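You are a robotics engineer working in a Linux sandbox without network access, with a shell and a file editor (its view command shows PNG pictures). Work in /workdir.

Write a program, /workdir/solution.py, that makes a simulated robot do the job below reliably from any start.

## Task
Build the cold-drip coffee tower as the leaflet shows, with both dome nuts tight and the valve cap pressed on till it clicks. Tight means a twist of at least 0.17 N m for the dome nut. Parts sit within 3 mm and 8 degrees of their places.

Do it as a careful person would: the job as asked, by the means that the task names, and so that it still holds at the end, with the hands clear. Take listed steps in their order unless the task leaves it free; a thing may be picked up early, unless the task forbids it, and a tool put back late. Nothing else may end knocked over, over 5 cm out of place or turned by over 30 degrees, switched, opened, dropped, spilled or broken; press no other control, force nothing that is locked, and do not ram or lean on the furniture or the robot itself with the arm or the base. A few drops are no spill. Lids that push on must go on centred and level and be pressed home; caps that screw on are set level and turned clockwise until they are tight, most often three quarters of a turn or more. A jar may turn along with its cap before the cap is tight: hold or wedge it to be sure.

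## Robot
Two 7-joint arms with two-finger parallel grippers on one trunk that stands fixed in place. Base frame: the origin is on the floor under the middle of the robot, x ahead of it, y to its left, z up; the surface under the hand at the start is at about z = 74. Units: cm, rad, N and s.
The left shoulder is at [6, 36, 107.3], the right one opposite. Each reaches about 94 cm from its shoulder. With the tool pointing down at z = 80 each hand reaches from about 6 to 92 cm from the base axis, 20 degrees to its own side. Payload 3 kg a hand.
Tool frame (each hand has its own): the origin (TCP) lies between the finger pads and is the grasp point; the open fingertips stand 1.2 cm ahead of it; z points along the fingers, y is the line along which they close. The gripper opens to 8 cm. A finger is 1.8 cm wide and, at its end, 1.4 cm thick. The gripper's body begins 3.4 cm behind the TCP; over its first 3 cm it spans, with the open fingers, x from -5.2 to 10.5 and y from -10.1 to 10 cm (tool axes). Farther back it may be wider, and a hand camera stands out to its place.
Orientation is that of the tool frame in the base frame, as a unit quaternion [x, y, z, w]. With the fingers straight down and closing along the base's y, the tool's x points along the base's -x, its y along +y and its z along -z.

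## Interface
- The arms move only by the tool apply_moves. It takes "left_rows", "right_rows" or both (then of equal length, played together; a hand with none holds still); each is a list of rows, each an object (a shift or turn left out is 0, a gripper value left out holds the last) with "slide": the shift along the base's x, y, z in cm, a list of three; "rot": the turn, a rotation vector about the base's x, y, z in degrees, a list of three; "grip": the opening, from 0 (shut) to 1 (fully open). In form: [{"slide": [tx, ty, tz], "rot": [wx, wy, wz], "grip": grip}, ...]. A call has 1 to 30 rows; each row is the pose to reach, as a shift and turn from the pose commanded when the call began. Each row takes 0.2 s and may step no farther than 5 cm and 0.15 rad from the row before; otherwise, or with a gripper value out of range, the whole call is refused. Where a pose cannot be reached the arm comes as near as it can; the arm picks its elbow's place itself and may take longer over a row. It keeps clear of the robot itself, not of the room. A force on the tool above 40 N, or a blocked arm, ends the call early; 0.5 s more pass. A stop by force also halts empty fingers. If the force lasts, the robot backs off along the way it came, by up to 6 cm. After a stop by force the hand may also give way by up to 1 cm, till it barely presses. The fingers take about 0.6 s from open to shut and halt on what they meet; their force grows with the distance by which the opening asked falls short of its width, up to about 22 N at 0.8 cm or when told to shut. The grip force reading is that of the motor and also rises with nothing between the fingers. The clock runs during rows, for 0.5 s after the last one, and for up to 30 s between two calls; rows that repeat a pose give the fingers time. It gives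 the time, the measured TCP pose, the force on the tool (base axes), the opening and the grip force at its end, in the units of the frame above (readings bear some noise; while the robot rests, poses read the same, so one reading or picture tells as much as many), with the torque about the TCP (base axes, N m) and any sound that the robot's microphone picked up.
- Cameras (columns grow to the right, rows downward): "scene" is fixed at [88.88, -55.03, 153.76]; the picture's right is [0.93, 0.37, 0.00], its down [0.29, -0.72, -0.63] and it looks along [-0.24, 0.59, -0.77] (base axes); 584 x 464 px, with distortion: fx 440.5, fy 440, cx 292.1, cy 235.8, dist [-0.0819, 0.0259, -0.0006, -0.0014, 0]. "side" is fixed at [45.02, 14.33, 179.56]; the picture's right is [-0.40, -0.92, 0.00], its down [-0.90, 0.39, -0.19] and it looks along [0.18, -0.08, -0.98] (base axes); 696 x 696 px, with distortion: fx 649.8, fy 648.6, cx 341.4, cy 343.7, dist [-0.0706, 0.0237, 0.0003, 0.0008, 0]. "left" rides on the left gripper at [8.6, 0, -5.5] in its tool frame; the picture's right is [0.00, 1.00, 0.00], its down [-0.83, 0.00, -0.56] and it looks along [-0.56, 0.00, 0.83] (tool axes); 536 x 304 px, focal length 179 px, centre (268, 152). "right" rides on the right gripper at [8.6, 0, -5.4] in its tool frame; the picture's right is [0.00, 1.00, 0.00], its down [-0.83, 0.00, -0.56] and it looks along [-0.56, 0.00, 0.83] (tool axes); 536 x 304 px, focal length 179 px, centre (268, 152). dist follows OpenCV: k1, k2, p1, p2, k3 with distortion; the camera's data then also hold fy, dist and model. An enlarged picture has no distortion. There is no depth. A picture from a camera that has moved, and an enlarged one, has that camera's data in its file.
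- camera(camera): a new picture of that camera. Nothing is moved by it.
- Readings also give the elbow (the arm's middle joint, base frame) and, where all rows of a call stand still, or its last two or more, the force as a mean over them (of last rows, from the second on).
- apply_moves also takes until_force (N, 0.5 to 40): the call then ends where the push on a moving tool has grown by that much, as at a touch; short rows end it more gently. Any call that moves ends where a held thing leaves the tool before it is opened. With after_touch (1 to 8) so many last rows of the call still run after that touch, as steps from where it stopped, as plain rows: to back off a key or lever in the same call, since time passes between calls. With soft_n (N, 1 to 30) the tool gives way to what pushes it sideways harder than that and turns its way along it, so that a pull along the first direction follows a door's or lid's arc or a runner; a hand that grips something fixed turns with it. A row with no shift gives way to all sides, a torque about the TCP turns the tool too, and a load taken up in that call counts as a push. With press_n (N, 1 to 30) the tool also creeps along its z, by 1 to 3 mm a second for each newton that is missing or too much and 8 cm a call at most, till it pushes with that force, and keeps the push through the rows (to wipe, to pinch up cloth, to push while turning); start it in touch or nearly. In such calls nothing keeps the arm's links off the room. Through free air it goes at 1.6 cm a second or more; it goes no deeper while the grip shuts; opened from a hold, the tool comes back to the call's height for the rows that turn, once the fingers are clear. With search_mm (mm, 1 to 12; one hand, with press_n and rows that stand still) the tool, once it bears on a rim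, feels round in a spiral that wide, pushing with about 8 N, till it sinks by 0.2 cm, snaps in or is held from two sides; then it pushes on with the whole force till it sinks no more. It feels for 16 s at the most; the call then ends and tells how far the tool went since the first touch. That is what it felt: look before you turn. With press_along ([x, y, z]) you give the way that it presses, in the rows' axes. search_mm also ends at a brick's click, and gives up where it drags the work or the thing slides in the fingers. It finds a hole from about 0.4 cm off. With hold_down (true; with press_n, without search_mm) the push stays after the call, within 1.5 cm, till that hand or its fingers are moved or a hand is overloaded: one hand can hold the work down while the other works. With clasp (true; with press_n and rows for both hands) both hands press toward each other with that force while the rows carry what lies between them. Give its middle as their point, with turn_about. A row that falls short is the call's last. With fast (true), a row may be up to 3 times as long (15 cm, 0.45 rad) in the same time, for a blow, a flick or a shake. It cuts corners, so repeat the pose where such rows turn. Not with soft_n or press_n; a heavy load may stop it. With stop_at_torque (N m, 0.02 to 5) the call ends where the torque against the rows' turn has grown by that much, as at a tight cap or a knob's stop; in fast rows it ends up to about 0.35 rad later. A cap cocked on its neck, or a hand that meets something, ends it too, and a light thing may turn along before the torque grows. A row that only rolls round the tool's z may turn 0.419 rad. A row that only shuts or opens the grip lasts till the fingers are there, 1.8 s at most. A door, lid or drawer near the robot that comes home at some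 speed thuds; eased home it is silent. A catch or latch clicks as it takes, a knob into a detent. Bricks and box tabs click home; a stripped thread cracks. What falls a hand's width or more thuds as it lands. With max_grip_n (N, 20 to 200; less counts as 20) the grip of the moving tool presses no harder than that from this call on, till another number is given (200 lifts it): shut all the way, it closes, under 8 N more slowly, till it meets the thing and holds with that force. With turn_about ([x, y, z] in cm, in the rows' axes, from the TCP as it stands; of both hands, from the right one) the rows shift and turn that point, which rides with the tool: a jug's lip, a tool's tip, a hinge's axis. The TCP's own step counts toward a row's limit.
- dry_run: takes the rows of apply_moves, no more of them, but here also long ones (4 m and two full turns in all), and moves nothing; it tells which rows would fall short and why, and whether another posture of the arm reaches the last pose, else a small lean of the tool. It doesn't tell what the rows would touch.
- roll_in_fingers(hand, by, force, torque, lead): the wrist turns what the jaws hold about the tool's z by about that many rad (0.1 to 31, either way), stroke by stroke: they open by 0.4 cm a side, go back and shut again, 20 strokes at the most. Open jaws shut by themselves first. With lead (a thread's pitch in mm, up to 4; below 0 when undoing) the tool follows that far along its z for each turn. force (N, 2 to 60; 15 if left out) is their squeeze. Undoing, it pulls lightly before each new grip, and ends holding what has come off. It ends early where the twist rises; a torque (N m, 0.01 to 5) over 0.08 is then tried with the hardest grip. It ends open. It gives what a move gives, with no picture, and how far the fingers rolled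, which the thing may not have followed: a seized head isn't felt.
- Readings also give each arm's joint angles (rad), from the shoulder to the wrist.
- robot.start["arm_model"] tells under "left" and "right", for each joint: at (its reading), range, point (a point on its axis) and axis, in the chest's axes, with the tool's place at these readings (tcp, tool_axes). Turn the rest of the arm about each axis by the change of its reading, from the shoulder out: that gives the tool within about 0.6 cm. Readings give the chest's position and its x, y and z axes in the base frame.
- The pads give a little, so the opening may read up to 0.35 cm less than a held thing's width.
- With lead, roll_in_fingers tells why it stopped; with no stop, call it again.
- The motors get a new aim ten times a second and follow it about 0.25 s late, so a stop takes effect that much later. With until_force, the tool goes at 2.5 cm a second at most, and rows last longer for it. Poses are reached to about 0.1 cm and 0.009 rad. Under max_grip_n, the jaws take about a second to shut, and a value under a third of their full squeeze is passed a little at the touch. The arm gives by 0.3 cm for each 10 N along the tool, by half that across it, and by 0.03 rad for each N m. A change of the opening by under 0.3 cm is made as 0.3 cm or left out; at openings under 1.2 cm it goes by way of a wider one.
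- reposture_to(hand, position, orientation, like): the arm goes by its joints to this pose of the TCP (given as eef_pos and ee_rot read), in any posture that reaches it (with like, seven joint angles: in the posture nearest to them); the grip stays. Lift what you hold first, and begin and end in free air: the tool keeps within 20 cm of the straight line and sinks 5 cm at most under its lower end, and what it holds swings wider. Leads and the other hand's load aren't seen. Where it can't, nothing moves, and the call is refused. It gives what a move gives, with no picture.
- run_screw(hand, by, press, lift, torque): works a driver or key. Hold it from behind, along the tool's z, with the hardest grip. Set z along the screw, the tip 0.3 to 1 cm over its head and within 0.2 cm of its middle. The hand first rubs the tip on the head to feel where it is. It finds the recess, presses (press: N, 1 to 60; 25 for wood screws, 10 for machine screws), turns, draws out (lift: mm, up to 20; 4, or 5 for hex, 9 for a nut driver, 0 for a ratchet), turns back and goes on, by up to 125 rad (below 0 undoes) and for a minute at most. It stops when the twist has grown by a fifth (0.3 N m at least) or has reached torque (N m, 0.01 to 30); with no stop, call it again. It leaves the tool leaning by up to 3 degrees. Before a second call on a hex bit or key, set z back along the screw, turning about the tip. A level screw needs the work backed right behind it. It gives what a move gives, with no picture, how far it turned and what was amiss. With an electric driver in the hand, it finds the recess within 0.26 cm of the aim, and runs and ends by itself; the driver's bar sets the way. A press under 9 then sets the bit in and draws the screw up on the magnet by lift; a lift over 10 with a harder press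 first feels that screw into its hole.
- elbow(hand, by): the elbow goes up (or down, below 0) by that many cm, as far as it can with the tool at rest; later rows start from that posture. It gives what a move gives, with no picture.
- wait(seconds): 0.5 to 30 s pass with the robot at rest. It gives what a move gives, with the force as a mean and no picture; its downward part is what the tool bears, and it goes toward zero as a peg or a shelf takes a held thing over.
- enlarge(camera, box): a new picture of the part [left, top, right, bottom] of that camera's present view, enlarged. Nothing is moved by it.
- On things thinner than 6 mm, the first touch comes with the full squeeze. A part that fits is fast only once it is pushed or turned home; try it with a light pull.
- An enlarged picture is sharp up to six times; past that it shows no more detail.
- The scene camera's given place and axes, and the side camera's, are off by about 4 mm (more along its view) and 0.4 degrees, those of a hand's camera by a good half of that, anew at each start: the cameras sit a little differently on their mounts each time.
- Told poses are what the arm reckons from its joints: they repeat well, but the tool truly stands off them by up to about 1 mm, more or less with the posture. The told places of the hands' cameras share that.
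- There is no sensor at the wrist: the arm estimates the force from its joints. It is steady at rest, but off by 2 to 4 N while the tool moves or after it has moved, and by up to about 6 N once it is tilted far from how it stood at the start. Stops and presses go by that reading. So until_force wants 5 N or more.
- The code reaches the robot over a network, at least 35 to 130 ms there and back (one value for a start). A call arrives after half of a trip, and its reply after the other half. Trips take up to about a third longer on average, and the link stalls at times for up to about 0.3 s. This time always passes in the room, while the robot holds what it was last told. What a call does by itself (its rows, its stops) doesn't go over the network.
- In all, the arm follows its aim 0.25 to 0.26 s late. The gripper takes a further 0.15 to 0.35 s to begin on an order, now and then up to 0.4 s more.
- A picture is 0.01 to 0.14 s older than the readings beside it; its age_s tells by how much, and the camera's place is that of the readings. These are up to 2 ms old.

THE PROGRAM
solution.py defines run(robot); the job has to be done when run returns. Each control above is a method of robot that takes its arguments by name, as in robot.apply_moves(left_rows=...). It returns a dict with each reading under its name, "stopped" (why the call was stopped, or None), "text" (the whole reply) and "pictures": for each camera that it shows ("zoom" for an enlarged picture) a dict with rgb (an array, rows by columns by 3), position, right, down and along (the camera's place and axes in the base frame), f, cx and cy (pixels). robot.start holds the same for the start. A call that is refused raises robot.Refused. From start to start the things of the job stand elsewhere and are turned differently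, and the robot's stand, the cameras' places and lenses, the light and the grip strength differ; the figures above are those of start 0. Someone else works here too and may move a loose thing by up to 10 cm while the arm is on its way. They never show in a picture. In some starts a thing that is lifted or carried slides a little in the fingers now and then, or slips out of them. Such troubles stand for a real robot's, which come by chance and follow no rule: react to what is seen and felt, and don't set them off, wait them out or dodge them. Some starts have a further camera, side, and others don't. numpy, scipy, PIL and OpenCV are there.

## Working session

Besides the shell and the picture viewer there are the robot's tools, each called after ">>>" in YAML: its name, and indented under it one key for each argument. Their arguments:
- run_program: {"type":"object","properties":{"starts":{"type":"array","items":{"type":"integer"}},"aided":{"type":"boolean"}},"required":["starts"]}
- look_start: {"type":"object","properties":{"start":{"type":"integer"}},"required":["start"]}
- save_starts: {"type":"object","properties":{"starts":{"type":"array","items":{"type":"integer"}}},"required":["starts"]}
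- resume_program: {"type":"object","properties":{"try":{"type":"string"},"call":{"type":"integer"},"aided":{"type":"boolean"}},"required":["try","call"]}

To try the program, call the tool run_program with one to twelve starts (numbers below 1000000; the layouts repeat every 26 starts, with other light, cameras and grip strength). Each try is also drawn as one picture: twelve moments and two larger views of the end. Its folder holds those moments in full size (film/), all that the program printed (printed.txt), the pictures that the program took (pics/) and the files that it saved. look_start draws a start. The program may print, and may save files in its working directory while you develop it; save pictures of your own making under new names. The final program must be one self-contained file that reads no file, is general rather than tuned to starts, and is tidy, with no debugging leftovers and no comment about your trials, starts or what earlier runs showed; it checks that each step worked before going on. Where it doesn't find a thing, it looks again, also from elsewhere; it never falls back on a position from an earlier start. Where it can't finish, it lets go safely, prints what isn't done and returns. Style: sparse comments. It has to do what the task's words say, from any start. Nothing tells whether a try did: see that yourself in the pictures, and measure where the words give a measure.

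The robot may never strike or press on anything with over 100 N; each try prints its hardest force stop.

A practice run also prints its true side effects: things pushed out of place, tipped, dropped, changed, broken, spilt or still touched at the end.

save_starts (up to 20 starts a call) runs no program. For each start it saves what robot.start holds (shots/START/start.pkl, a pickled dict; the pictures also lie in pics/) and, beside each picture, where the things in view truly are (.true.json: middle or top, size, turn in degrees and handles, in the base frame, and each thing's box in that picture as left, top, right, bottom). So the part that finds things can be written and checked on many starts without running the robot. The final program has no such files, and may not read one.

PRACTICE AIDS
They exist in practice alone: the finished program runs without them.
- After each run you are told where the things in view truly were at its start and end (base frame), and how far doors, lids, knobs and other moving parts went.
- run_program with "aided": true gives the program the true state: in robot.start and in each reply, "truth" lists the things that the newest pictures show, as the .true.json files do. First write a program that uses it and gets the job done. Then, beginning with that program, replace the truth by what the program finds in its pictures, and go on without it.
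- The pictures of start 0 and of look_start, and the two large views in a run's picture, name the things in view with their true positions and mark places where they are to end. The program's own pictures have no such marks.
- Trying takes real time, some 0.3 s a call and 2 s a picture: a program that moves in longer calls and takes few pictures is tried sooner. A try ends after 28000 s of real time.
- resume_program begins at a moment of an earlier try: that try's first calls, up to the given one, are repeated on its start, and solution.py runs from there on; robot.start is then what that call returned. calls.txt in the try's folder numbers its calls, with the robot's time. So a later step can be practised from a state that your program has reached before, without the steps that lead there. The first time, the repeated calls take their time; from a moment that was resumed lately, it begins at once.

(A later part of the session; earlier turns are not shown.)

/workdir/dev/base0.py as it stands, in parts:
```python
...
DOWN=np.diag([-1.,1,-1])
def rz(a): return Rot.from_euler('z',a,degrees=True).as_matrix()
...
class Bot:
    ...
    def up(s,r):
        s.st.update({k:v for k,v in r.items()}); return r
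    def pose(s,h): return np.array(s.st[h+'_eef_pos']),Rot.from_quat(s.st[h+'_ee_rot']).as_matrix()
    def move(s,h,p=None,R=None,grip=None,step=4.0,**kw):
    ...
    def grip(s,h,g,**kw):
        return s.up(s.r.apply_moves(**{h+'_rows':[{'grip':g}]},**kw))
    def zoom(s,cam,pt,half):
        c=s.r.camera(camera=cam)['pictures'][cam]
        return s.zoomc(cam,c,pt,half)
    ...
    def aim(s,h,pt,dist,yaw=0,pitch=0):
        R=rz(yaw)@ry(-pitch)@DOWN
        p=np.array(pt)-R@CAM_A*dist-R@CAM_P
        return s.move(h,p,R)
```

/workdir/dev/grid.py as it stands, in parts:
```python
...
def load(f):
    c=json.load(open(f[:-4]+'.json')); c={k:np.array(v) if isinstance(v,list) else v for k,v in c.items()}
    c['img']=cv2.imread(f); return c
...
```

```bash
cd /workdir; cat dev/e5.py; cat dev/e6.py; cat dev/grid.py; cat dev/mont.py
```

```text
def run(robot):
    b=Bot(robot)
    def truth(n):
        r=robot.camera(camera='side'); r2=robot.camera(camera='scene')
        o={}
        for t in r['truth']+r2['truth']:
            if t['name']==n: o[tuple(t['centre'])]=t
        return list(o.values())
    def rep(h,r,tag):
        extra=[l for l in r['text'].split('\n') if not l.startswith(('left_','right_','chest','clock','left joints','right joints'))]
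        print('  ',tag,r[h+'_eef_pos'],r[h+'_wrist_force'],r[h+'_torque'],r[h+'_gripper_width'],extra)
    def pick(h,xy,zg,yaw,g=1.0,top=104):
        R=rz(yaw)@DOWN
        p=b.pose(h)[0]; b.move(h,[p[0],p[1],max(p[2],top)])
        b.move(h,[xy[0],xy[1],max(p[2],top)],R,grip=g)
        b.move(h,[xy[0],xy[1],zg+3]); b.move(h,[xy[0],xy[1],zg+3]); b.move(h,[xy[0],xy[1],zg],step=1)
        r=b.grip(h,0.0); rep(h,r,'grip'); 
        b.move(h,[xy[0],xy[1],zg+4],step=1); b.move(h,[xy[0],xy[1],top])
    def place(h,xy,z,yaw,depth,top,g,press=8,release=True):
        R=rz(yaw)@DOWN
        p=b.pose(h)[0]; b.move(h,[p[0],p[1],top]); b.move(h,[xy[0],xy[1],top],R)
        b.move(h,[xy[0],xy[1],z+depth+.7],R); r=b.move(h,[xy[0],xy[1],z+depth+.7],R); rep(h,r,'hover')
        r=b.move(h,[xy[0],xy[1],z-(.6 if press else 0)],R,step=.3,until_force=press or 6); print('   expect',round(z,2)); rep(h,r,'down')
        if release:
            r=b.grip(h,g); rep(h,r,'open'); p=b.pose(h)[0]; b.move(h,p+[0,0,3],step=1); b.move(h,[p[0],p[1],top])
    def park(h): b.move(h,[42,48 if h=='left' else -48,b.pose(h)[0][2]],DOWN);b.move(h,[42,48 if h=='left' else -48,115],DOWN)
    def show(n): print(n,[(t['centre'],t['yaw'],t['tilt']) for t in truth(n)])
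    park('left');park('right')
    B=truth('tower base')[0]; C=np.array(B['centre'][:2]); Y=B['yaw']; U=rz(Y)[:2,0]*6.8
    c=lambda n:truth(n)[0]['centre']
    pick('left',c('coffee flask'),79.3,0); place('left',C,79.3+2.4,0,.5,100,1); park('left'); show('coffee flask')
    pick('left',c('flask funnel'),75.6,0); place('left',C,75.6+9.4,0,.8,100,1); park('left'); show('flask funnel')
    P=sorted(truth('lower post'),key=lambda t:-t['centre'][1])
    for t,s in zip(P,(1,-1)):
        pick('right',t['centre'],85.2,t['yaw']%180,.45); place('right',C+s*U,85.2+1.8,Y,1.5,104,.45)
    park('right'); show('lower post')
    t=max(truth('tower shelf'),key=lambda t:t['centre'][0])
    pick('right',t['centre'],76.6,t['yaw']%180); place('right',C,89.1,Y,2.6,104,1); park('right'); show('tower shelf')
    pick('left',c('brew glass'),80.5,0); place('left',C,80.5+12.5,0,2.6,106,1); park('left'); show('brew glass')
    pick('right',c('filter disc'),78.8,0,.5); place('right',C,96.1,0,4,108,.5,press=0); park('right'); show('filter disc')
    pick('left',c('drip sieve'),75.5,0); place('left',C,75.5+20.3,0,.6,106,1); park('left'); show('drip sieve')
    P=sorted(truth('upper post'),key=lambda t:-t['centre'][1])
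    for t,s in zip(P,(1,-1)):
        pick('right',t['centre'],84.2,t['yaw']%180,.45,110); place('right',C+s*U,84.2+14.1,Y,1.5,110,.45)
    park('right'); show('upper post')
    t=min(truth('tower shelf'),key=lambda t:t['centre'][2])
    pick('right',t['centre'],76.6,t['yaw']%180); place('right',C,100.4,Y,2.1,108,1); park('right'); show('tower shelf')
    pick('right',c('dome nut'),75.4,90,.55); place('right',C-U,100.4+1.4,0,1.1,108,1,release=False)
    show('dome nut')
    for i in range(3):
        r=b.up(robot.roll_in_fingers(hand='right',by=25,force=20,torque=.25,lead=1.0)); rep('right',r,'roll'); show('dome nut')
    p=b.pose('right')[0]; b.move('right',p+[0,0,6],step=1); park('right')
    pick('left',c('water tank'),81.5,0,top=112); place('left',C,81.5+23.8,0,2.6,112,1); park('left'); show('water tank')
    pick('right',c('valve needle'),84.6,90,.35,112); place('right',C,110,0,8,120,.35); park('right'); show('valve needle')
    pick('left',c('tank lid'),75.5,0,top=115); place('left',C,108.2,0,4,115,1); park('left'); show('tank lid')
    pick('right',[53.65,-4.15],75.4,0,.55,100); b.move('right',[50,-15,115]); place('right',C,110,0,3,115,.55,release=False)
    for f in (10,15,20,28):
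        r=b.up(robot.apply_moves(right_rows=[{}]*8,press_n=f)); rep('right',r,'press%d'%f)
    b.grip('right',.6); b.move('right',b.pose('right')[0]+[0,0,5]); park('right')
    b.aim('right',[C[0],C[1],105],40,60,45); b.zoom('right',[C[0],C[1],104],8)
def run(robot):
    b=Bot(robot); log=[]; path=[]
    def both(pl,Rl,pr,Rr):
        rows={}
        D={}
        for h,p,R in(('left',pl,Rl),('right',pr,Rr)):
            p0,R0=b.pose(h); D[h]=(np.array(p)-p0,Rot.from_matrix(R@R0.T).as_rotvec())
        n=int(max(max(np.linalg.norm(d)/4.5,np.linalg.norm(w)/.14) for d,w in D.values()))+1
        b.up(robot.apply_moves(**{h+'_rows':[{'slide':list(d*min(1,(i+1)/n)),'rot':list(np.degrees(w)*min(1,(i+1)/n))} for i in range(n+1)] for h,(d,w) in D.items()}))
        note('both')
    def note(tag): path.append((tag,{k:v for k,v in b.st.items() if k.startswith(('left','right','clock','chest'))}))
    def shot(h,box,tag):
        r=robot.enlarge(camera=h,box=box); z=r['pictures']['zoom']
        log.append(dict(z,hand=h,tag=tag,tool=(b.st[h+'_eef_pos'],b.st[h+'_ee_rot']),q=b.st[h+'_joint angles']))
    def full(h,tag):
        r=robot.camera(camera=h); z=r['pictures'][h]
        log.append(dict(z,hand=h,tag=tag,tool=(b.st[h+'_eef_pos'],b.st[h+'_ee_rot']),q=b.st[h+'_joint angles']))
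        return z
    note('start')
    for k,(pl,pr) in enumerate((((46,40),(46,-8)),((46,8),(46,-42)),((64,26),(64,-26)))):
        both([*pl,112],DOWN,[*pr,112],DOWN)
        for h in('left','right'):
            full(h,'wide%d'%k)
            for u in(90,268):
                for v in(0,101): shot(h,[u,v,u+178,v+101],'survey%d'%k)
    B=[t for t in robot.start['truth'] if t['name']=='tower base'][0]['centre']
    B=np.array([B[0],B[1],76.8])
    for h,sg in(('left',1),('right',-1)):
        if sg==1: both([B[0]-5,B[1]+10,110],DOWN,[44,-46,112],DOWN)
        else: both([44,46,112],DOWN,[B[0]-5,B[1]-10,110],DOWN)
        for k,(z,yaw,pitch) in enumerate(((96,50,0),(96,-40,0),(96,-130,0),(108,-90,0),(108,0,0),(98,0,25))):
            R=rz(sg*yaw)@ry(-pitch)@DOWN
            b.move(h,[B[0]-pitch*.5,B[1],z],R); note(h)
            c=full(h,'calwide%d'%k)
            note(h)
            P=B+(rz([t for t in robot.start['truth'] if t['name']=='tower base'][0]['yaw'])@np.array([[a*10.3,e*5.8,zz] for a in(-1,1) for e in(-1,1) for zz in(-2.8,1)]).T).T
            d=P-c['position']; zz=d@c['along']; u=c['cx']+c['f']*(d@c['right'])/zz; v=c['cy']+c['f']*(d@c['down'])/zz
            shot(h,[max(0,u.min()),max(0,v.min()),min(536,u.max()),min(304,v.max())],'cal%d'%k)
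    t=time.time()
    b.up(robot.reposture_to(hand='right',position=[50,-35,110],orientation=[0,1,0,0],like=[0,0,0,2.2,0,1.0,0])); note('repost'); print(b.st['text'][-700:],time.time()-t)
    pickle.dump(dict(log=log,path=path,start={k:v for k,v in robot.start.items()}),open('data.pkl','wb'))
import json,cv2,numpy as np
def load(f):
    c=json.load(open(f[:-4]+'.json')); c={k:np.array(v) if isinstance(v,list) else v for k,v in c.items()}
    c['img']=cv2.imread(f); return c
def proj(c,P):
    d=np.asarray(P)-c['position']; z=d@c['along']
    return np.stack([c['cx']+c['f']*(d@c['right'])/z-.5,c['cy']+c['f']*(d@c['down'])/z-.5],-1)
def plane(c,O,U,V,ur,vr,s=100,gain=1.0,step=0.5):
    u=np.arange(ur[0],ur[1],1/s); v=np.arange(vr[1],vr[0],-1/s)
    P=np.array(O)+u[None,:,None]*np.array(U)+v[:,None,None]*np.array(V)
    m=proj(c,P).astype(np.float32)
    im=cv2.remap(c['img'],m[...,0],m[...,1],cv2.INTER_CUBIC)
    im=(255*np.clip(im/255.*gain,0,1)**0.7).astype(np.uint8)
    o=im.copy()
    for a in np.arange(np.ceil(ur[0]/step)*step,ur[1],step):
        x=int(round((a-ur[0])*s)); cv2.line(o,(x,0),(x,o.shape[0]),(255,255,0),1)
        if abs(a-round(a))<.01: cv2.putText(im,f'{a:g}',(x+2,12),0,.45,(0,255,255),1);cv2.putText(o,f'{a:g}',(x+2,12),0,.45,(0,255,255),1)
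    for a in np.arange(np.ceil(vr[0]/step)*step,vr[1],step):
        y=int(round((vr[1]-a)*s)); cv2.line(o,(0,y),(o.shape[1],y),(255,255,0),1)
        if abs(a-round(a))<.01: cv2.putText(im,f'{a:g}',(2,y-2),0,.45,(0,255,255),1);cv2.putText(o,f'{a:g}',(2,y-2),0,.45,(0,255,255),1)
    return cv2.addWeighted(im,.7,o,.3,0)
import sys,glob,cv2,numpy as np,os
def mont(files,out,cols=3,w=None):
    ims=[]
    for f in files:
        im=cv2.imread(f) if isinstance(f,str) else f
        if w: im=cv2.resize(im,(w,int(im.shape[0]*w/im.shape[1])),interpolation=cv2.INTER_AREA)
        if isinstance(f,str): cv2.putText(im,os.path.basename(f)[:-4][:40],(3,14),0,0.5,(0,255,255),1)
        ims.append(im)
    H=max(i.shape[0] for i in ims); W=max(i.shape[1] for i in ims)
    rows=(len(ims)+cols-1)//cols
    o=np.zeros((rows*H,cols*W,3),np.uint8)
    for k,i in enumerate(ims): o[k//cols*H:k//cols*H+i.shape[0],k%cols*W:k%cols*W+i.shape[1]]=i
    cv2.imwrite(out,o)
if __name__=='__main__':
    out=sys.argv[1]; cols=int(sys.argv[2]); w=int(sys.argv[3])
    mont(sys.argv[4:],out,cols,w or None)
```

View /workdir/start0/pics/000_scene.png

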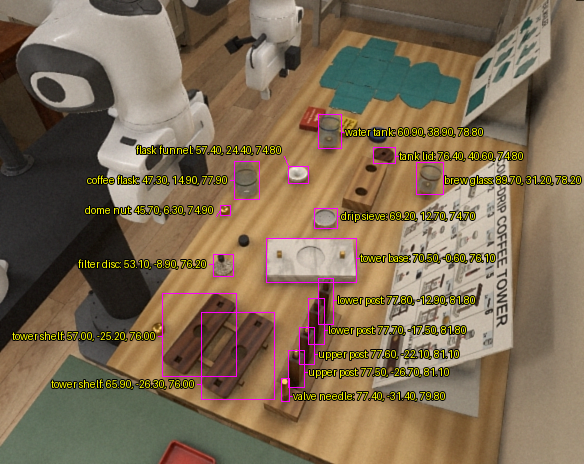

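```bash
cd /workdir; ls shots/0 shots/0/pics v | head -80; python3 - <<'E'
import json,glob,pickle
for s in range(20):
    o={}
    for f in sorted(glob.glob(f'shots/{s}/**/*.true.json',recursive=True)):
        d=json.load(open(f))
        d=d if isinstance(d,list) else d.get('things',d)
        for t in d: o[(t['name'],tuple(t.get('centre',t.get('top'))))]=t
    if s==0: print(list(o.values())[0])
    print(s,' | '.join(f"{n.split()[-1] if 'post' not in n else n[0]+'p'} {c[0]:.0f},{c[1]:.0f}"+(f" y{t['yaw']:.0f}" if n in('tower base','tower shelf') else '')+(f" T{t['tilt']:.0f}z{c[2]:.1f}" if t.get('tilt',0)>2 else '') for (n,c),t in sorted(o.items()) if 'post' not in n))
E
```

```text
shots/0:
pics
start.pkl

shots/0/pics:
000_left.json
000_left.png
000_left.true.json
000_right.json
000_right.png
000_right.true.json
000_scene.json
000_scene.png
000_scene.true.json
000_side.json
000_side.png
000_side.true.json

v:
a.png
b.png
c.png
sc0.png
sc12.png
sc18.png
sc6.png
{'name': 'tower base', 'centre': [70.5, -0.6, 76.1], 'size': [19.0, 10.0, 4.3], 'yaw': 21.0, 'tilt': 0, 'foot_top_z': [74.0, 78.3], 'box': [298, 233, 422, 355]}
0 glass 90,31 | flask 47,15 | nut 46,6 | sieve 69,13 | disc 53,-9 | funnel 57,24 | lid 76,41 | base 70,-1 y21 | shelf 57,-25 y-97 | shelf 66,-26 y-97 | needle 77,-31 | tank 61,39
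1 glass 86,17 T55z76.9 | flask 59,7 | nut 56,-6 | sieve 69,12 | disc 62,-2 | funnel 50,-0 | lid 59,25 | base 77,-4 y-85 | shelf 61,-16 y17 | shelf 72,-33 y-79 T9z75.9 | needle 86,-37 | tank 69,27
2 glass 71,36 | flask 59,22 | nut 53,-13 | sieve 50,26 | disc 42,-13 | funnel 57,9 | lid 46,0 | base 68,-3 y8 | shelf 49,-28 y-76 | shelf 60,-27 y-82 | needle 72,-38 | tank 44,16
3 glass 69,-6 | flask 55,14 | nut 53,-16 | sieve 56,28 | disc 44,-22 | funnel 46,18 | lid 44,-6 | base 57,-3 y-90 | shelf 53,-32 y-77 | shelf 62,-30 y-77 | needle 74,-43 | tank 78,-6
4 glass 80,28 | flask 42,14 | nut 45,-21 | sieve 52,26 | disc 50,-3 | funnel 61,30 | lid 52,8 | base 64,-2 y-90 | shelf 53,-24 y-95 | shelf 62,-24 y-95 | needle 75,-34 | tank 74,2
5 glass 57,25 | flask 48,0 | nut 56,-7 | sieve 50,12 | disc 50,-11 | funnel 62,35 | lid 48,20 | base 65,-1 y-92 | shelf 48,-37 y-98 T7z75.6 | shelf 56,-30 y-95 | needle 75,-38 | tank 78,-2
6 glass 70,34 | flask 58,29 | nut 47,-1 | sieve 66,14 | disc 58,-14 | funnel 49,26 | lid 56,18 | base 73,-3 y57 | shelf 56,-30 y-94 | shelf 65,-31 y-94 | needle 78,-37 | tank 88,18 T90z76.9
7 glass 55,27 | flask 69,28 | nut 61,-0 | sieve 49,17 | disc 61,-12 | funnel 66,17 | lid 59,8 | base 73,-4 y-88 | shelf 59,-47 y85 | shelf 68,-31 y-88 T8z75.8 | needle 83,-42 | tank 86,-1
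8 glass 93,28 | flask 63,13 | nut 68,-40 | sieve 69,25 | disc 57,-0 | funnel 66,5 | lid 53,12 | base 75,-10 y-11 | shelf 54,-39 y89 | shelf 71,-29 y-88 | needle 84,-43 | tank 78,4
9 glass 88,20 | flask 59,22 | nut 58,-13 | sieve 45,9 | disc 50,27 | funnel 51,-2 | lid 44,18 | base 62,2 y85 | shelf 51,-26 y-92 | shelf 60,-26 y-92 | needle 72,-36 | tank 76,-6
10 glass 81,28 T90z76.6 | flask 67,27 | nut 48,4 | sieve 48,-13 | disc 55,-21 | funnel 55,25 | lid 56,15 | base 63,-3 y22 | shelf 54,-47 y-8 | shelf 65,-31 y-90 | needle 75,-37 | tank 82,7
11 glass 40,39 | flask 60,38 | nut 61,-26 | sieve 79,40 | disc 42,28 | funnel 51,38 | lid 57,29 | base 64,6 y45 | shelf 40,-32 y-119 | shelf 53,-16 y-81 | needle 73,-27 | tank 77,25
12 glass 87,36 | flask 62,37 | nut 59,2 | sieve 82,4 | disc 58,22 | funnel 51,30 | lid 66,20 | base 68,2 y-93 | shelf 52,-33 y-34 | shelf 66,-23 y-81 | needle 78,-31 | tank 89,21 T90z76.8
13 glass 59,3 | flask 48,8 | nut 48,-48 | sieve 80,-15 | disc 46,-34 | funnel 52,16 | lid 66,20 | base 60,-15 y-90 | shelf 56,-42 y-94 T8z75.8 | shelf 66,-37 y-93 | needle 77,-45 | tank 81,-3
14 glass 81,4 | flask 65,20 | nut 50,-8 | sieve 58,4 | disc 60,11 | funnel 53,27 | lid 58,-14 | base 69,-5 y-89 | shelf 51,-42 y112 | shelf 63,-38 y-85 T9z75.9 | needle 80,-37 | tank 49,16
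15 glass 73,26 | flask 60,12 | nut 50,-18 | sieve 78,-13 | disc 61,-18 | funnel 60,21 | lid 50,23 | base 47,-4 y-77 | shelf 48,-50 y27 | shelf 58,-32 y-5 T21z75.9 | needle 75,-44 | tank 66,-6
16 glass 85,48 T90z76.5 | flask 52,37 | nut 58,0 | sieve 78,7 | disc 48,-0 | funnel 63,36 | lid 47,27 | base 64,15 y90 | shelf 51,-17 y-143 T24z75.7 | shelf 64,-21 y-89 | needle 78,-21 | tank 54,10
17 glass 59,25 | flask 71,23 | nut 52,-11 | sieve 57,37 | disc 64,7 | funnel 68,38 | lid 56,11 | base 76,6 y-95 | shelf 59,-34 y-100 | shelf 66,-15 y-175 T17z75.7 | needle 83,-30 | tank 94,29 T90z76.9
18 glass 81,8 T54z76.9 | flask 54,15 | nut 53,6 | sieve 83,-11 | disc 48,-2 | funnel 58,28 | lid 57,-5 | base 69,-9 y-89 | shelf 53,-19 y-11 | shelf 66,-35 y-87 | needle 82,-42 | tank 90,25
19 glass 62,22 T90z76.5 | flask 55,26 | nut 52,-23 | sieve 53,4 | disc 52,-16 | funnel 62,-5 | lid 85,0 | base 74,-3 y-92 | shelf 64,-28 y-59 | shelf 72,-24 y-59 | needle 84,-36 | tank 54,14
```

```bash
cd /workdir; python3 dev/mont.py v/a.png 3 584 shots/{1,5,8,10,13,15}/pics/000_scene.png; python3 dev/mont.py v/b.png 3 584 shots/{11,12,14,16,17,18}/pics/000_scene.png; ls runs/008_start16/pics | head -20; ls runs/008_start16
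```

```text
000_left.json
000_left.png
000_right.json
000_right.png
000_scene.json
000_scene.png
000_side.json
000_side.png
002_left.json
002_left.png
003_zoom.json
003_zoom.png
004_zoom.json
004_zoom.png
005_zoom.json
005_zoom.png
006_zoom.json
006_zoom.png
007_right.json
007_right.png
calls.txt
data.pkl
film
film.png
pics
printed.txt
solution.py
```

View /workdir/v/a.png

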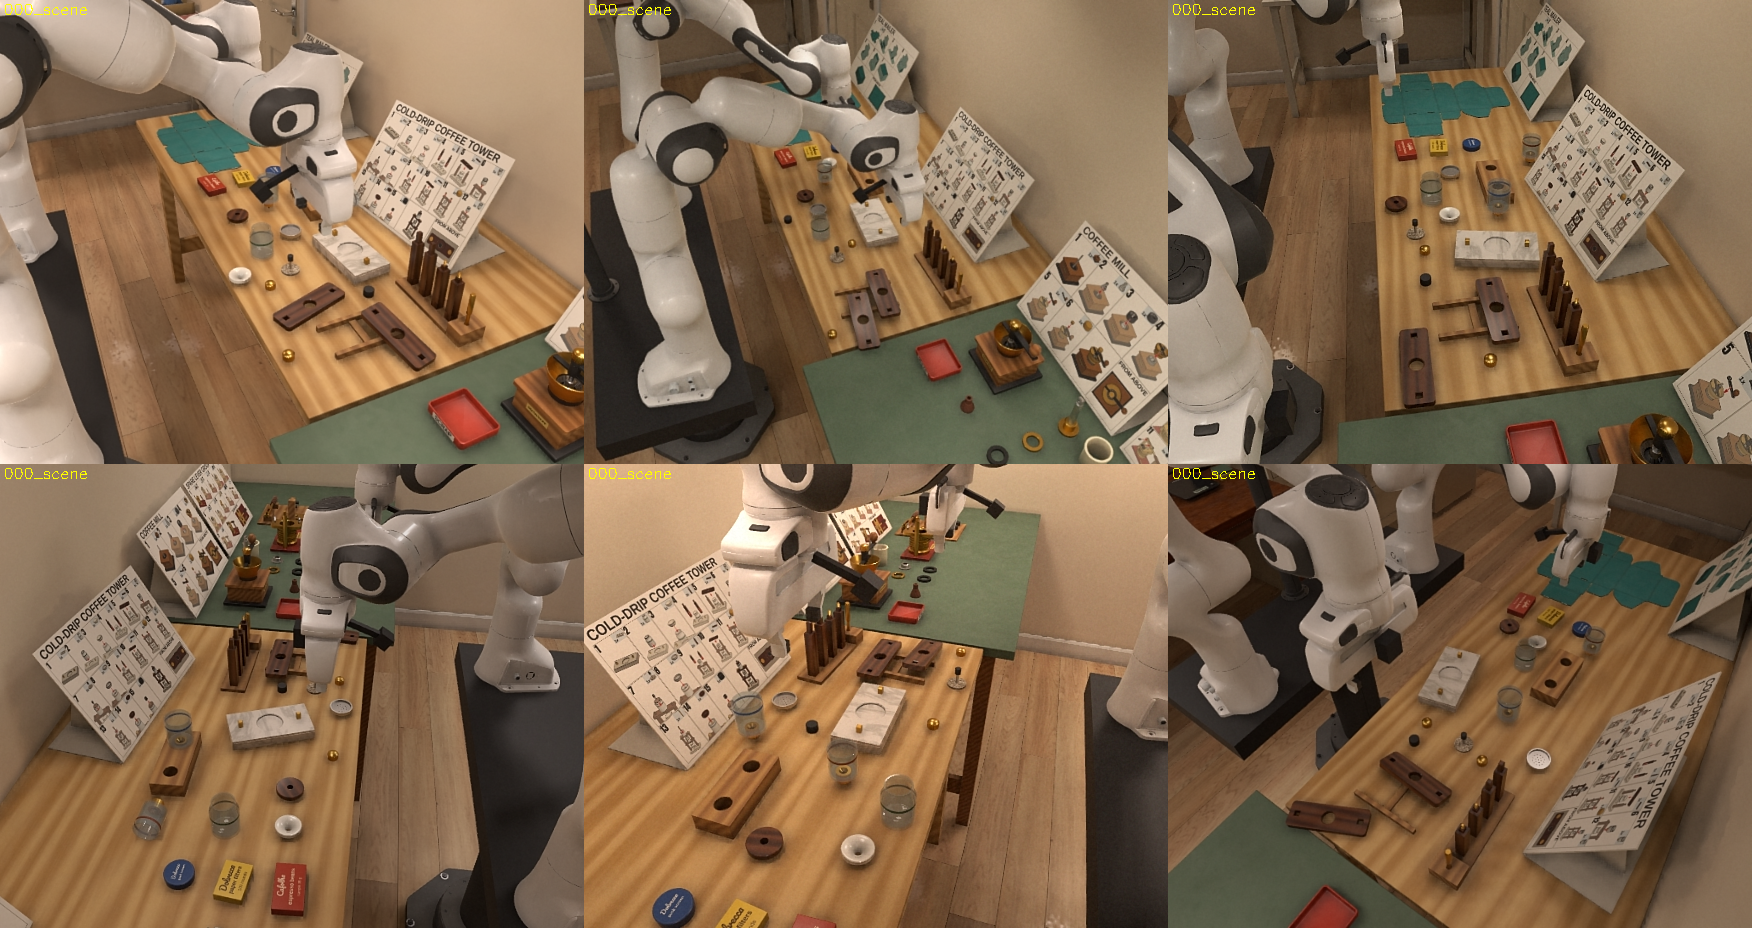

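View /workdir/v/b.png

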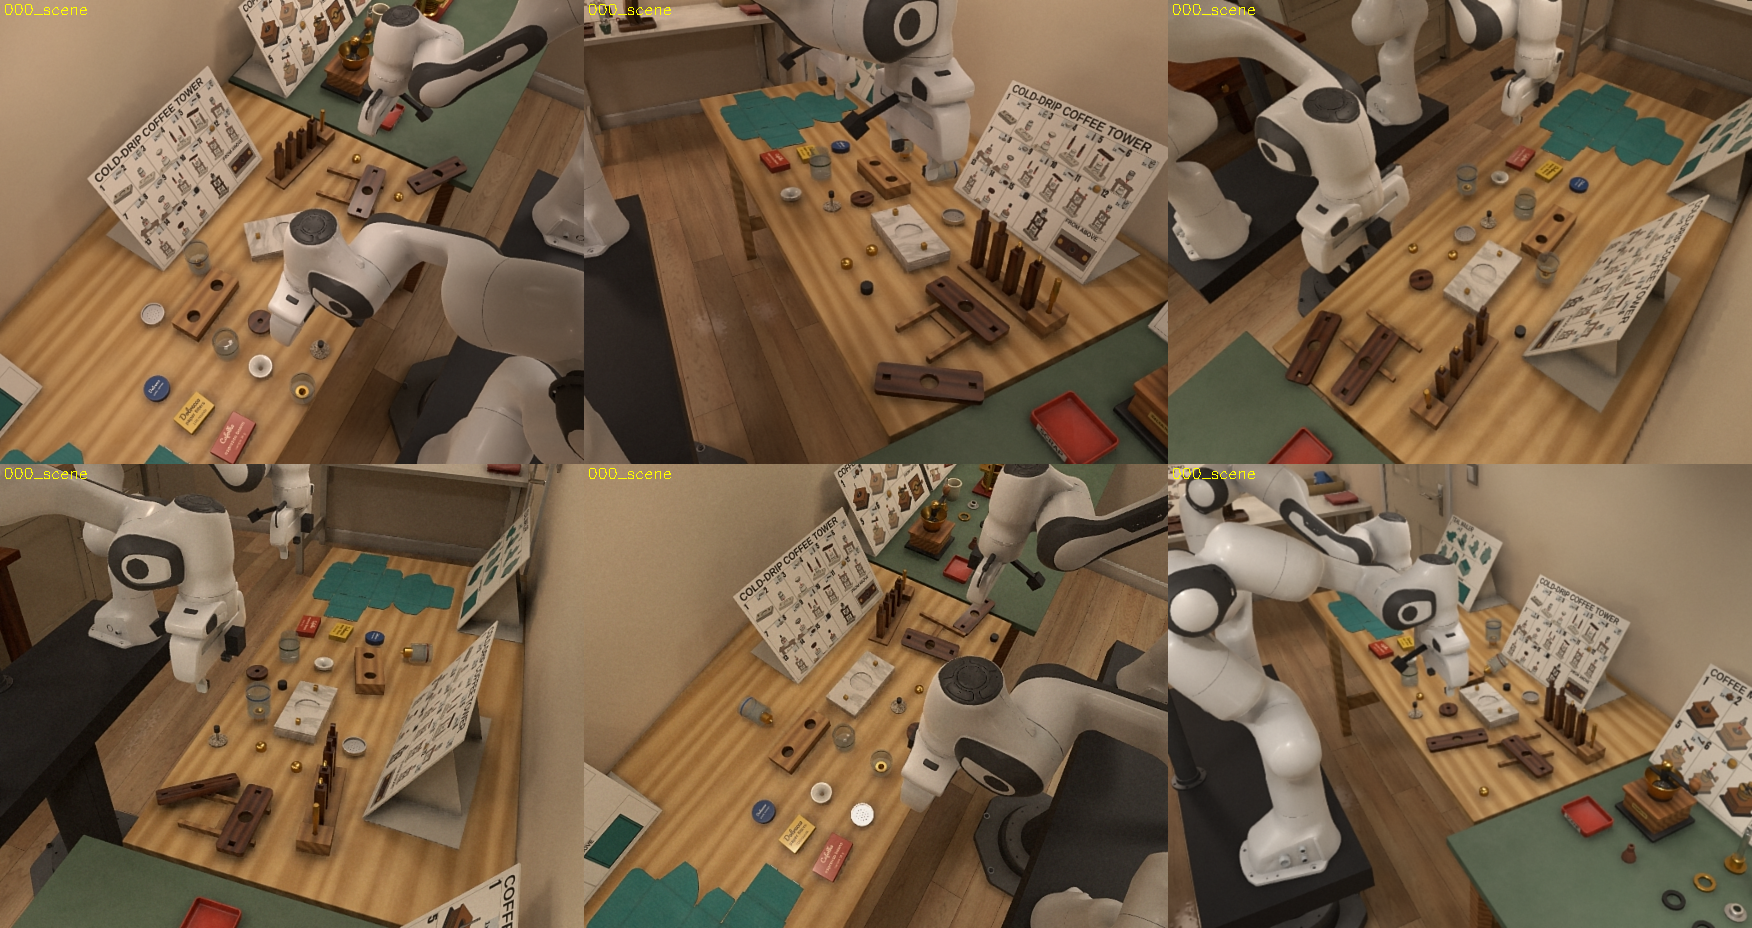

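```bash
cd /workdir; grep -n -i "roll" runs/007_start2/calls.txt | cut -c1-200; sed -n 1,5p runs/007_start2/calls.txt | cut -c1-200; awk 'NR>=352 && NR<=372' runs/007_start2/calls.txt | cut -c1-160; tail -42 runs/007_start2/printed.txt | cut -c1-330
```

```text
254:254 407.1 s roll_in_fingers
257:257 468.6 s roll_in_fingers
260:260 516.1 s roll_in_fingers
1 3.1 s apply_moves
2 5.1 s apply_moves
3 7.4 s apply_moves
4 9.3 s apply_moves
5 9.4 s camera
352 656.4 s apply_moves
353 660.3 s apply_moves
354 661.9 s apply_moves
355 664.4 s apply_moves
356 664.5 s camera
357 664.5 s enlarge
   down [68.02, -3.41, 100.15] [2.1, -1.1, -1.4] [0.08, 0.24, 0.09] 5.55 ["stopped in row 12 (right hand): the force on the tool changed by as much as was asked; the commanded pose now lies on the row's line, as far along as the tool got"]
   open [68.01, -3.41, 100.15] [2.2, -1.2, -1.5] [0.09, 0.26, 0.08] 7.94 []
tower shelf [([68.0, -3.4, 99.6], -172.0, 0), ([68.0, -3.4, 88.4], -172.0, 0)]
   grip [53.4, -13.06, 75.38] [0.4, -1.1, -0.5] [0.17, 0.09, -0.02] 2.43 []
   hover [61.33, -4.41, 103.64] [-0.2, -1.8, -0.9] [0.15, -0.01, 0.06] 2.43 []
STOP stopped in row 8 (right hand): the force on the tool changed by as much as was asked; the commanded pose now lies on the row's line, as far along as the tool got
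   expect 101.8
   down [61.26, -4.3, 102.22] [-0.7, -1.7, -1.3] [0.04, 0.06, -0.02] 2.43 ["stopped in row 8 (right hand): the force on the tool changed by as much as was asked; the commanded pose now lies on the row's line, as far along as the tool got"]
dome nut [([61.3, -4.3, 101.7], 21.0, 0)]
   roll [61.24, -4.34, 102.06] [0.3, -0.5, -1.6] [-0.01, 0.11, 0.05] 3.84 ['fingers rolled: 16.581', 'strokes: 6']
dome nut [([61.2, -4.3, 101.4], 153.0, 0)]
   roll [61.35, -4.34, 101.91] [1.2, -1.8, -2.8] [0.15, 0.23, 0.07] 3.84 ['fingers rolled: 15.708', 'strokes: 6']
dome nut [([61.2, -4.3, 101.2], -26.0, 0)]
   roll [61.14, -4.17, 101.82] [-1.3, -2.3, -0.7] [0.19, -0.02, 0.03] 3.88 ['fingers rolled: 6.842', 'strokes: 5', 'stopped: the twist at the wrist rose to the torque asked for']
dome nut [([61.2, -4.3, 101.1], -5.0, 0)]
   grip [44.06, 16.44, 81.52] [-0.3, 2.3, 1.1] [-0.27, -0.12, 0.01] 5.74 []
   hover [67.99, -3.41, 108.53] [-0.1, 0.9, 0.2] [-0.09, -0.11, -0.02] 5.74 []
   expect 105.3
   down [68.02, -3.35, 105.08] [-1.6, 1.2, 5.4] [0.04, -0.16, -0.07] 5.74 []
   open [68.02, -3.34, 105.09] [-0.9, 1.2, 0.9] [-0.1, -0.17, -0.07] 8.02 []
water tank [([68.0, -3.4, 102.4], 52.0, 0)]
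   grip [72.28, -37.79, 84.58] [-0.2, -1.7, -0.1] [0.19, 0.06, 0.18] 1.14 []
   hover [68.52, -7.59, 119.87] [-0.7, -3.4, -0.5] [0.33, 0.0, 0.1] 1.14 ['right hand out of reach, approached as far as the arm can: row 1 (row 1: joint 1 at its end (1 is at the shoulder); short by 2.1 cm and 0.087 rad)']
   expect 110
   down [67.99, -3.42, 109.31] [0.7, -1.2, -1.5] [-0.03, 0.01, 0.03] 1.14 []
   open [67.98, -3.38, 109.33] [0.8, -0.6, -0.7] [0.02, 0.07, -0.02] 2.81 []
valve needle [([53.6, -19.8, 74.6], 135.0, 90)]
   grip [46.13, 0.57, 75.4] [0.4, 1.8, 0.1] [-0.16, 0.09, -0.1] 5.32 []
   hover [68.03, -3.41, 112.93] [-0.8, 1.2, 0.2] [-0.14, -0.11, -0.05] 5.32 []
STOP stopped in row 18 (left hand): the force on the tool changed by as much as was asked; the commanded pose now lies on the row's line, as far along as the tool got
   expect 108.2
   down [68.0, -3.37, 108.41] [-1.1, 0.8, 0.5] [-0.12, -0.17, -0.01] 5.32 ["stopped in row 18 (left hand): the force on the tool changed by as much as was asked; the commanded pose now lies on the row's line, as far along as the tool got"]
   open [67.99, -3.37, 108.41] [-0.8, 0.8, 0.1] [-0.13, -0.16, -0.01] 8.02 []
tank lid [([67.9, -3.2, 107.3], -67.0, 0)]
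   grip [53.72, -4.17, 75.43] [-0.1, -1.2, -1.3] [0.13, 0.06, 0.02] 2.43 []
   hover [68.04, -3.42, 113.68] [0.7, -1.4, -1.7] [0.05, 0.19, 0.03] 2.43 []
   expect 110
   down [68.0, -3.37, 109.54] [-0.4, -2.3, 1.8] [0.08, 0.04, 0.12] 2.43 []
   press10 [68.0, -3.38, 109.51] [1.0, -2.4, 10.9] [0.01, 0.02, 0.09] 2.43 []
   press15 [68.0, -3.41, 109.49] [2.0, -2.2, 14.4] [0.06, 0.07, 0.02] 2.43 []
   press20 [68.06, -3.41, 109.35] [-0.8, -2.8, 21.3] [-0.14, 0.17, 0.06] 2.43 []
   press28 [68.08, -3.45, 109.35] [-1.2, -2.6, 27.6] [-0.3, 0.21, 0.06] 2.43 []
```

```bash
cd /workdir; sed -n 245,264p runs/007_start2/calls.txt; cat > dev/e7.py <<'E'
def run(robot):
    b=Bot(robot)
    def truth(n):
        r=robot.camera(camera='side'); r2=robot.camera(camera='scene')
        o={}
        for t in r['truth']+r2['truth']:
            if t['name']==n: o[tuple(t['centre'])]=t
        return list(o.values())
    def rep(h,r,tag):
        extra=[l[:90] for l in r['text'].split('\n') if not l.startswith(('left_','right_','chest','clock','left joints','right joints'))]
        print('  ',tag,r['clock'],r[h+'_eef_pos'],r[h+'_wrist_force'],r[h+'_torque'],r[h+'_gripper_width'],r[h+'_joint angles'][6],extra)
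    def show(n): print(n,[(t['centre'],t['yaw'],t['tilt']) for t in truth(n)])
    def st(): show('dome nut'); show('upper post'); show('tower shelf')
    h='right'
    rep(h,b.up(robot.wait(seconds=.5)),'start')
    r=b.up(robot.roll_in_fingers(hand='right',by=25,force=20,torque=.25,lead=1.0)); rep(h,r,'roll'); print(r['text']); st()
    def turn(deg,step,**kw):
        n=int(np.ceil(abs(deg)/step))
        r=b.up(robot.apply_moves(right_rows=[{'rot':[0,0,deg*(i+1)/n]} for i in range(n)],**kw)); rep(h,r,'turn %g'%deg); return r
    rep(h,b.grip(h,0.),'grip'); st()
    turn(-30,1,stop_at_torque=.22); st()
    turn(4,1); st()
    turn(4,1); st()
    turn(4,1); st()
    turn(-20,1,stop_at_torque=.22); st()
    turn(10,1); st()
    rep(h,b.grip(h,.6),'open'); p=b.pose(h)[0]; b.move(h,p+[0,0,6],step=1); st()
    def pick(h,xy,zg,yaw,g=1.0,top=104):
        R=rz(yaw)@DOWN
        p=b.pose(h)[0]; b.move(h,[p[0],p[1],max(p[2],top)])
        b.move(h,[xy[0],xy[1],max(p[2],top)],R,grip=g)
        b.move(h,[xy[0],xy[1],zg+3]); b.move(h,[xy[0],xy[1],zg+3]); b.move(h,[xy[0],xy[1],zg],step=1)
        r=b.grip(h,0.0); rep(h,r,'grip'); 
        b.move(h,[xy[0],xy[1],zg+4],step=1); b.move(h,[xy[0],xy[1],top])
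    def place(h,xy,z,yaw,depth,top,g,press=8,release=True):
        R=rz(yaw)@DOWN
        p=b.pose(h)[0]; b.move(h,[p[0],p[1],top]); b.move(h,[xy[0],xy[1],top],R)
        b.move(h,[xy[0],xy[1],z+depth+.7],R); r=b.move(h,[xy[0],xy[1],z+depth+.7],R); rep(h,r,'hover')
        r=b.move(h,[xy[0],xy[1],z-(.6 if press else 0)],R,step=.3,until_force=press or 6); print('   expect',round(z,2)); rep(h,r,'down')
        if release:
            r=b.grip(h,g); rep(h,r,'open'); p=b.pose(h)[0]; b.move(h,p+[0,0,3],step=1); b.move(h,[p[0],p[1],top])
    def park(h):
        b.up(robot.reposture_to(hand=h,position=[45,45 if h=='left' else -45,120],orientation=[0,1,0,0],like=[0,0,0,2.2,0,1.0,0]))
    b.move(h,b.pose(h)[0]+[0,0,8]); park(h)
    c=lambda n:truth(n)[0]['centre']
    C=[68.0,-3.4]
    pick('left',c('water tank'),81.5,0,top=114); place('left',C,81.5+23.6,0,2.6,114,1); park('left'); show('water tank')
    pick('right',c('valve needle'),84.6,0,.35,120); place('right',C,108,0,8,120,.35); park('right'); show('valve needle')
    b.aim('right',[C[0],C[1],105],30,60,45); b.zoom('right',[C[0],C[1],104],8); park('right')
E
cat dev/base0.py dev/e7.py > solution.py
```

```text
245 335.9 s apply_moves
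246 337.9 s apply_moves
247 339.0 s apply_moves
248 342.0 s apply_moves
249 342.9 s apply_moves
250 343.7 s apply_moves
251 345.9 s apply_moves
252 345.9 s camera
253 346.0 s camera
254 407.1 s roll_in_fingers
255 407.2 s camera
256 407.2 s camera
257 468.6 s roll_in_fingers
258 468.7 s camera
259 468.8 s camera
260 516.1 s roll_in_fingers
261 516.2 s camera
262 516.3 s camera
263 518.1 s apply_moves
264 521.0 s apply_moves
```

>>> resume_program:
  try: "007_start2"
  call: 259
  aided: true

```text
start 2: the program ran to its end; ended at 611 s after 114 calls; force stops 0; side effects: none; picture: runs/009_start2/film.png
truly, at the start (base frame, cm): tower base middle [68.0, -3.4, 76.1], turned 8.0 degrees; lower post middle [74.7, -19.5, 81.8], turned -97.0 degrees; upper post middle [73.6, -28.6, 81.1], turned -97.0 degrees; tower shelf middle [48.9, -28.2, 76.0], turned -76.0 degrees; lower post middle [74.1, -24.0, 81.8], turned -97.0 degrees; upper post middle [73.0, -33.1, 81.1], turned -97.0 degrees; tower shelf middle [59.5, -27.3, 76.0], turned -82.0 degrees; coffee flask middle [58.9, 21.9, 77.9], turned -152.0 degrees; flask funnel middle [56.7, 9.0, 74.8], turned -153.0 degrees; brew glass middle [71.0, 36.0, 78.2], turned -16.0 degrees; water tank middle [44.1, 16.4, 78.8], turned 52.0 degrees; filter disc middle [42.5, -13.3, 76.2], turned -153.0 degrees; drip sieve middle [49.9, 26.3, 74.7], turned 80.0 degrees; valve needle middle [72.3, -37.8, 79.8], turned -97.0 degrees; tank lid middle [46.2, 0.5, 74.8], turned -66.0 degrees; dome nut middle [53.4, -13.0, 74.9], turned 112.0 degrees
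truly, at the end (base frame, cm): tower base middle [68.0, -3.4, 76.1], turned 8.0 degrees; lower post middle [74.7, -2.5, 83.6], turned -173.0 degrees; upper post middle [74.7, -2.5, 95.1], turned -173.0 degrees; tower shelf middle [68.0, -3.4, 99.6], turned -172.0 degrees; lower post middle [61.2, -4.3, 83.6], turned -176.0 degrees; upper post middle [61.2, -4.3, 95.1], turned -180.0 degrees; tower shelf middle [68.0, -3.4, 88.4], turned -172.0 degrees; coffee flask middle [68.0, -3.5, 80.2], turned -152.0 degrees; flask funnel middle [68.1, -3.4, 84.1], turned -152.0 degrees; brew glass middle [68.0, -3.5, 90.6], turned -17.0 degrees; water tank middle [67.9, -3.4, 102.4], turned 52.0 degrees; filter disc middle [68.1, -3.5, 91.7], turned -153.0 degrees; drip sieve middle [68.0, -3.4, 94.9], turned 79.0 degrees; valve needle middle [67.9, -3.5, 104.2], turned -97.0 degrees; tank lid middle [46.2, 0.5, 74.8], turned -66.0 degrees; dome nut middle [61.2, -4.3, 101.1], turned -4.0 degrees
)]
upper post [([74.6, -1.9, 95.2], -172.0, 4), ([61.2, -4.3, 95.1], -176.0, 1), ([74.6, -2.0, 95.2], -172.0, 4)]
tower shelf [([67.8, -3.0, 99.7], -169.0, 1), ([68.0, -3.4, 88.4], -172.0, 0)]
   turn -20 530.6 [61.19, -4.41, 101.81] [0.8, -0.4, -1.3] [-0.03, 0.16, 0.25] 2.39 -0.569 ['stopped in row 11 (right hand): the torque grew by the amount asked; the commanded pose is']
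dome nut [([61.1, -4.4, 101.1], -9.0, 1)]
upper post [([74.8, -3.4, 95.2], -174.0, 5), ([61.2, -4.3, 95.1], 175.0, 1)]
tower shelf [([67.9, -4.1, 99.7], -177.0, 1), ([68.0, -3.6, 88.4], -174.0, 1)]
   turn 10 533.6 [61.24, -4.38, 101.81] [0.6, -0.8, -0.7] [-0.08, 0.15, -0.05] 2.39 -0.733 []
dome nut [([61.2, -4.4, 101.1], 0.0, 1)]
upper post [([74.6, -2.0, 95.2], -172.0, 4), ([61.2, -4.3, 95.1], -176.0, 1)]
tower shelf [([67.8, -3.0, 99.7], -169.0, 1), ([68.0, -3.3, 88.4], -172.0, 1)]
   open 535.2 [61.24, -4.38, 101.81] [0.9, -0.7, -0.8] [-0.08, 0.18, 0.01] 4.79 -0.733 []
dome nut [([61.2, -4.3, 101.1], -4.0, 0)]
upper post [([74.7, -2.5, 95.1], -173.0, 0), ([61.2, -4.3, 95.1], -180.0, 0)]
tower shelf [([68.0, -3.4, 99.6], -172.0, 0), ([68.0, -3.4, 88.4], -173.0, 0)]
   grip 554.5 [44.12, 16.39, 81.53] [-0.3, 1.3, 1.4] [-0.14, -0.01, 0.03] 5.74 0.656 []
   hover 562.9 [67.96, -3.36, 108.39] [-1.4, 2.1, -0.6] [-0.27, -0.26, -0.02] 5.74 0.689 []
STOP stopped in row 13 (left hand): the force on the tool changed by as much as was asked; the commanded pose now lies on the row's line, as far along as the tool got
   expect 105.1
   down 566.4 [67.99, -3.43, 105.09] [-1.6, 0.5, 1.1] [0.02, -0.22, -0.01] 5.74 0.696 ['stopped in row 13 (left hand): the force on the tool changed by as much as was asked; the ']
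   open 567.4 [67.99, -3.43, 105.09] [-1.8, 0.6, 1.1] [0.05, -0.24, -0.01] 8.02 0.696 []
water tank [([67.9, -3.4, 102.4], 52.0, 0)]
   grip 581.5 [72.32, -37.77, 84.69] [1.1, -0.7, -0.4] [0.06, 0.24, 0.06] 1.1 0.021 []
   hover 589.8 [68.03, -3.38, 116.67] [0.4, -1.5, -1.4] [0.11, 0.11, 0.0] 1.1 0.539 []
STOP stopped in row 24 (right hand): the force on the tool changed by as much as was asked; the commanded pose now lies on the row's line, as far along as the tool got
   expect 108
   down 598.9 [67.97, -3.4, 109.06] [-0.1, -2.1, 0.7] [0.06, 0.08, 0.14] 1.1 0.56 ['stopped in row 24 (right hand): the force on the tool changed by as much as was asked; the']
   open 600.0 [67.97, -3.4, 109.06] [0.1, -2.3, 0.3] [0.05, 0.11, 0.13] 2.81 0.56 []
valve needle [([67.9, -3.5, 104.2], -97.0, 0)]
```

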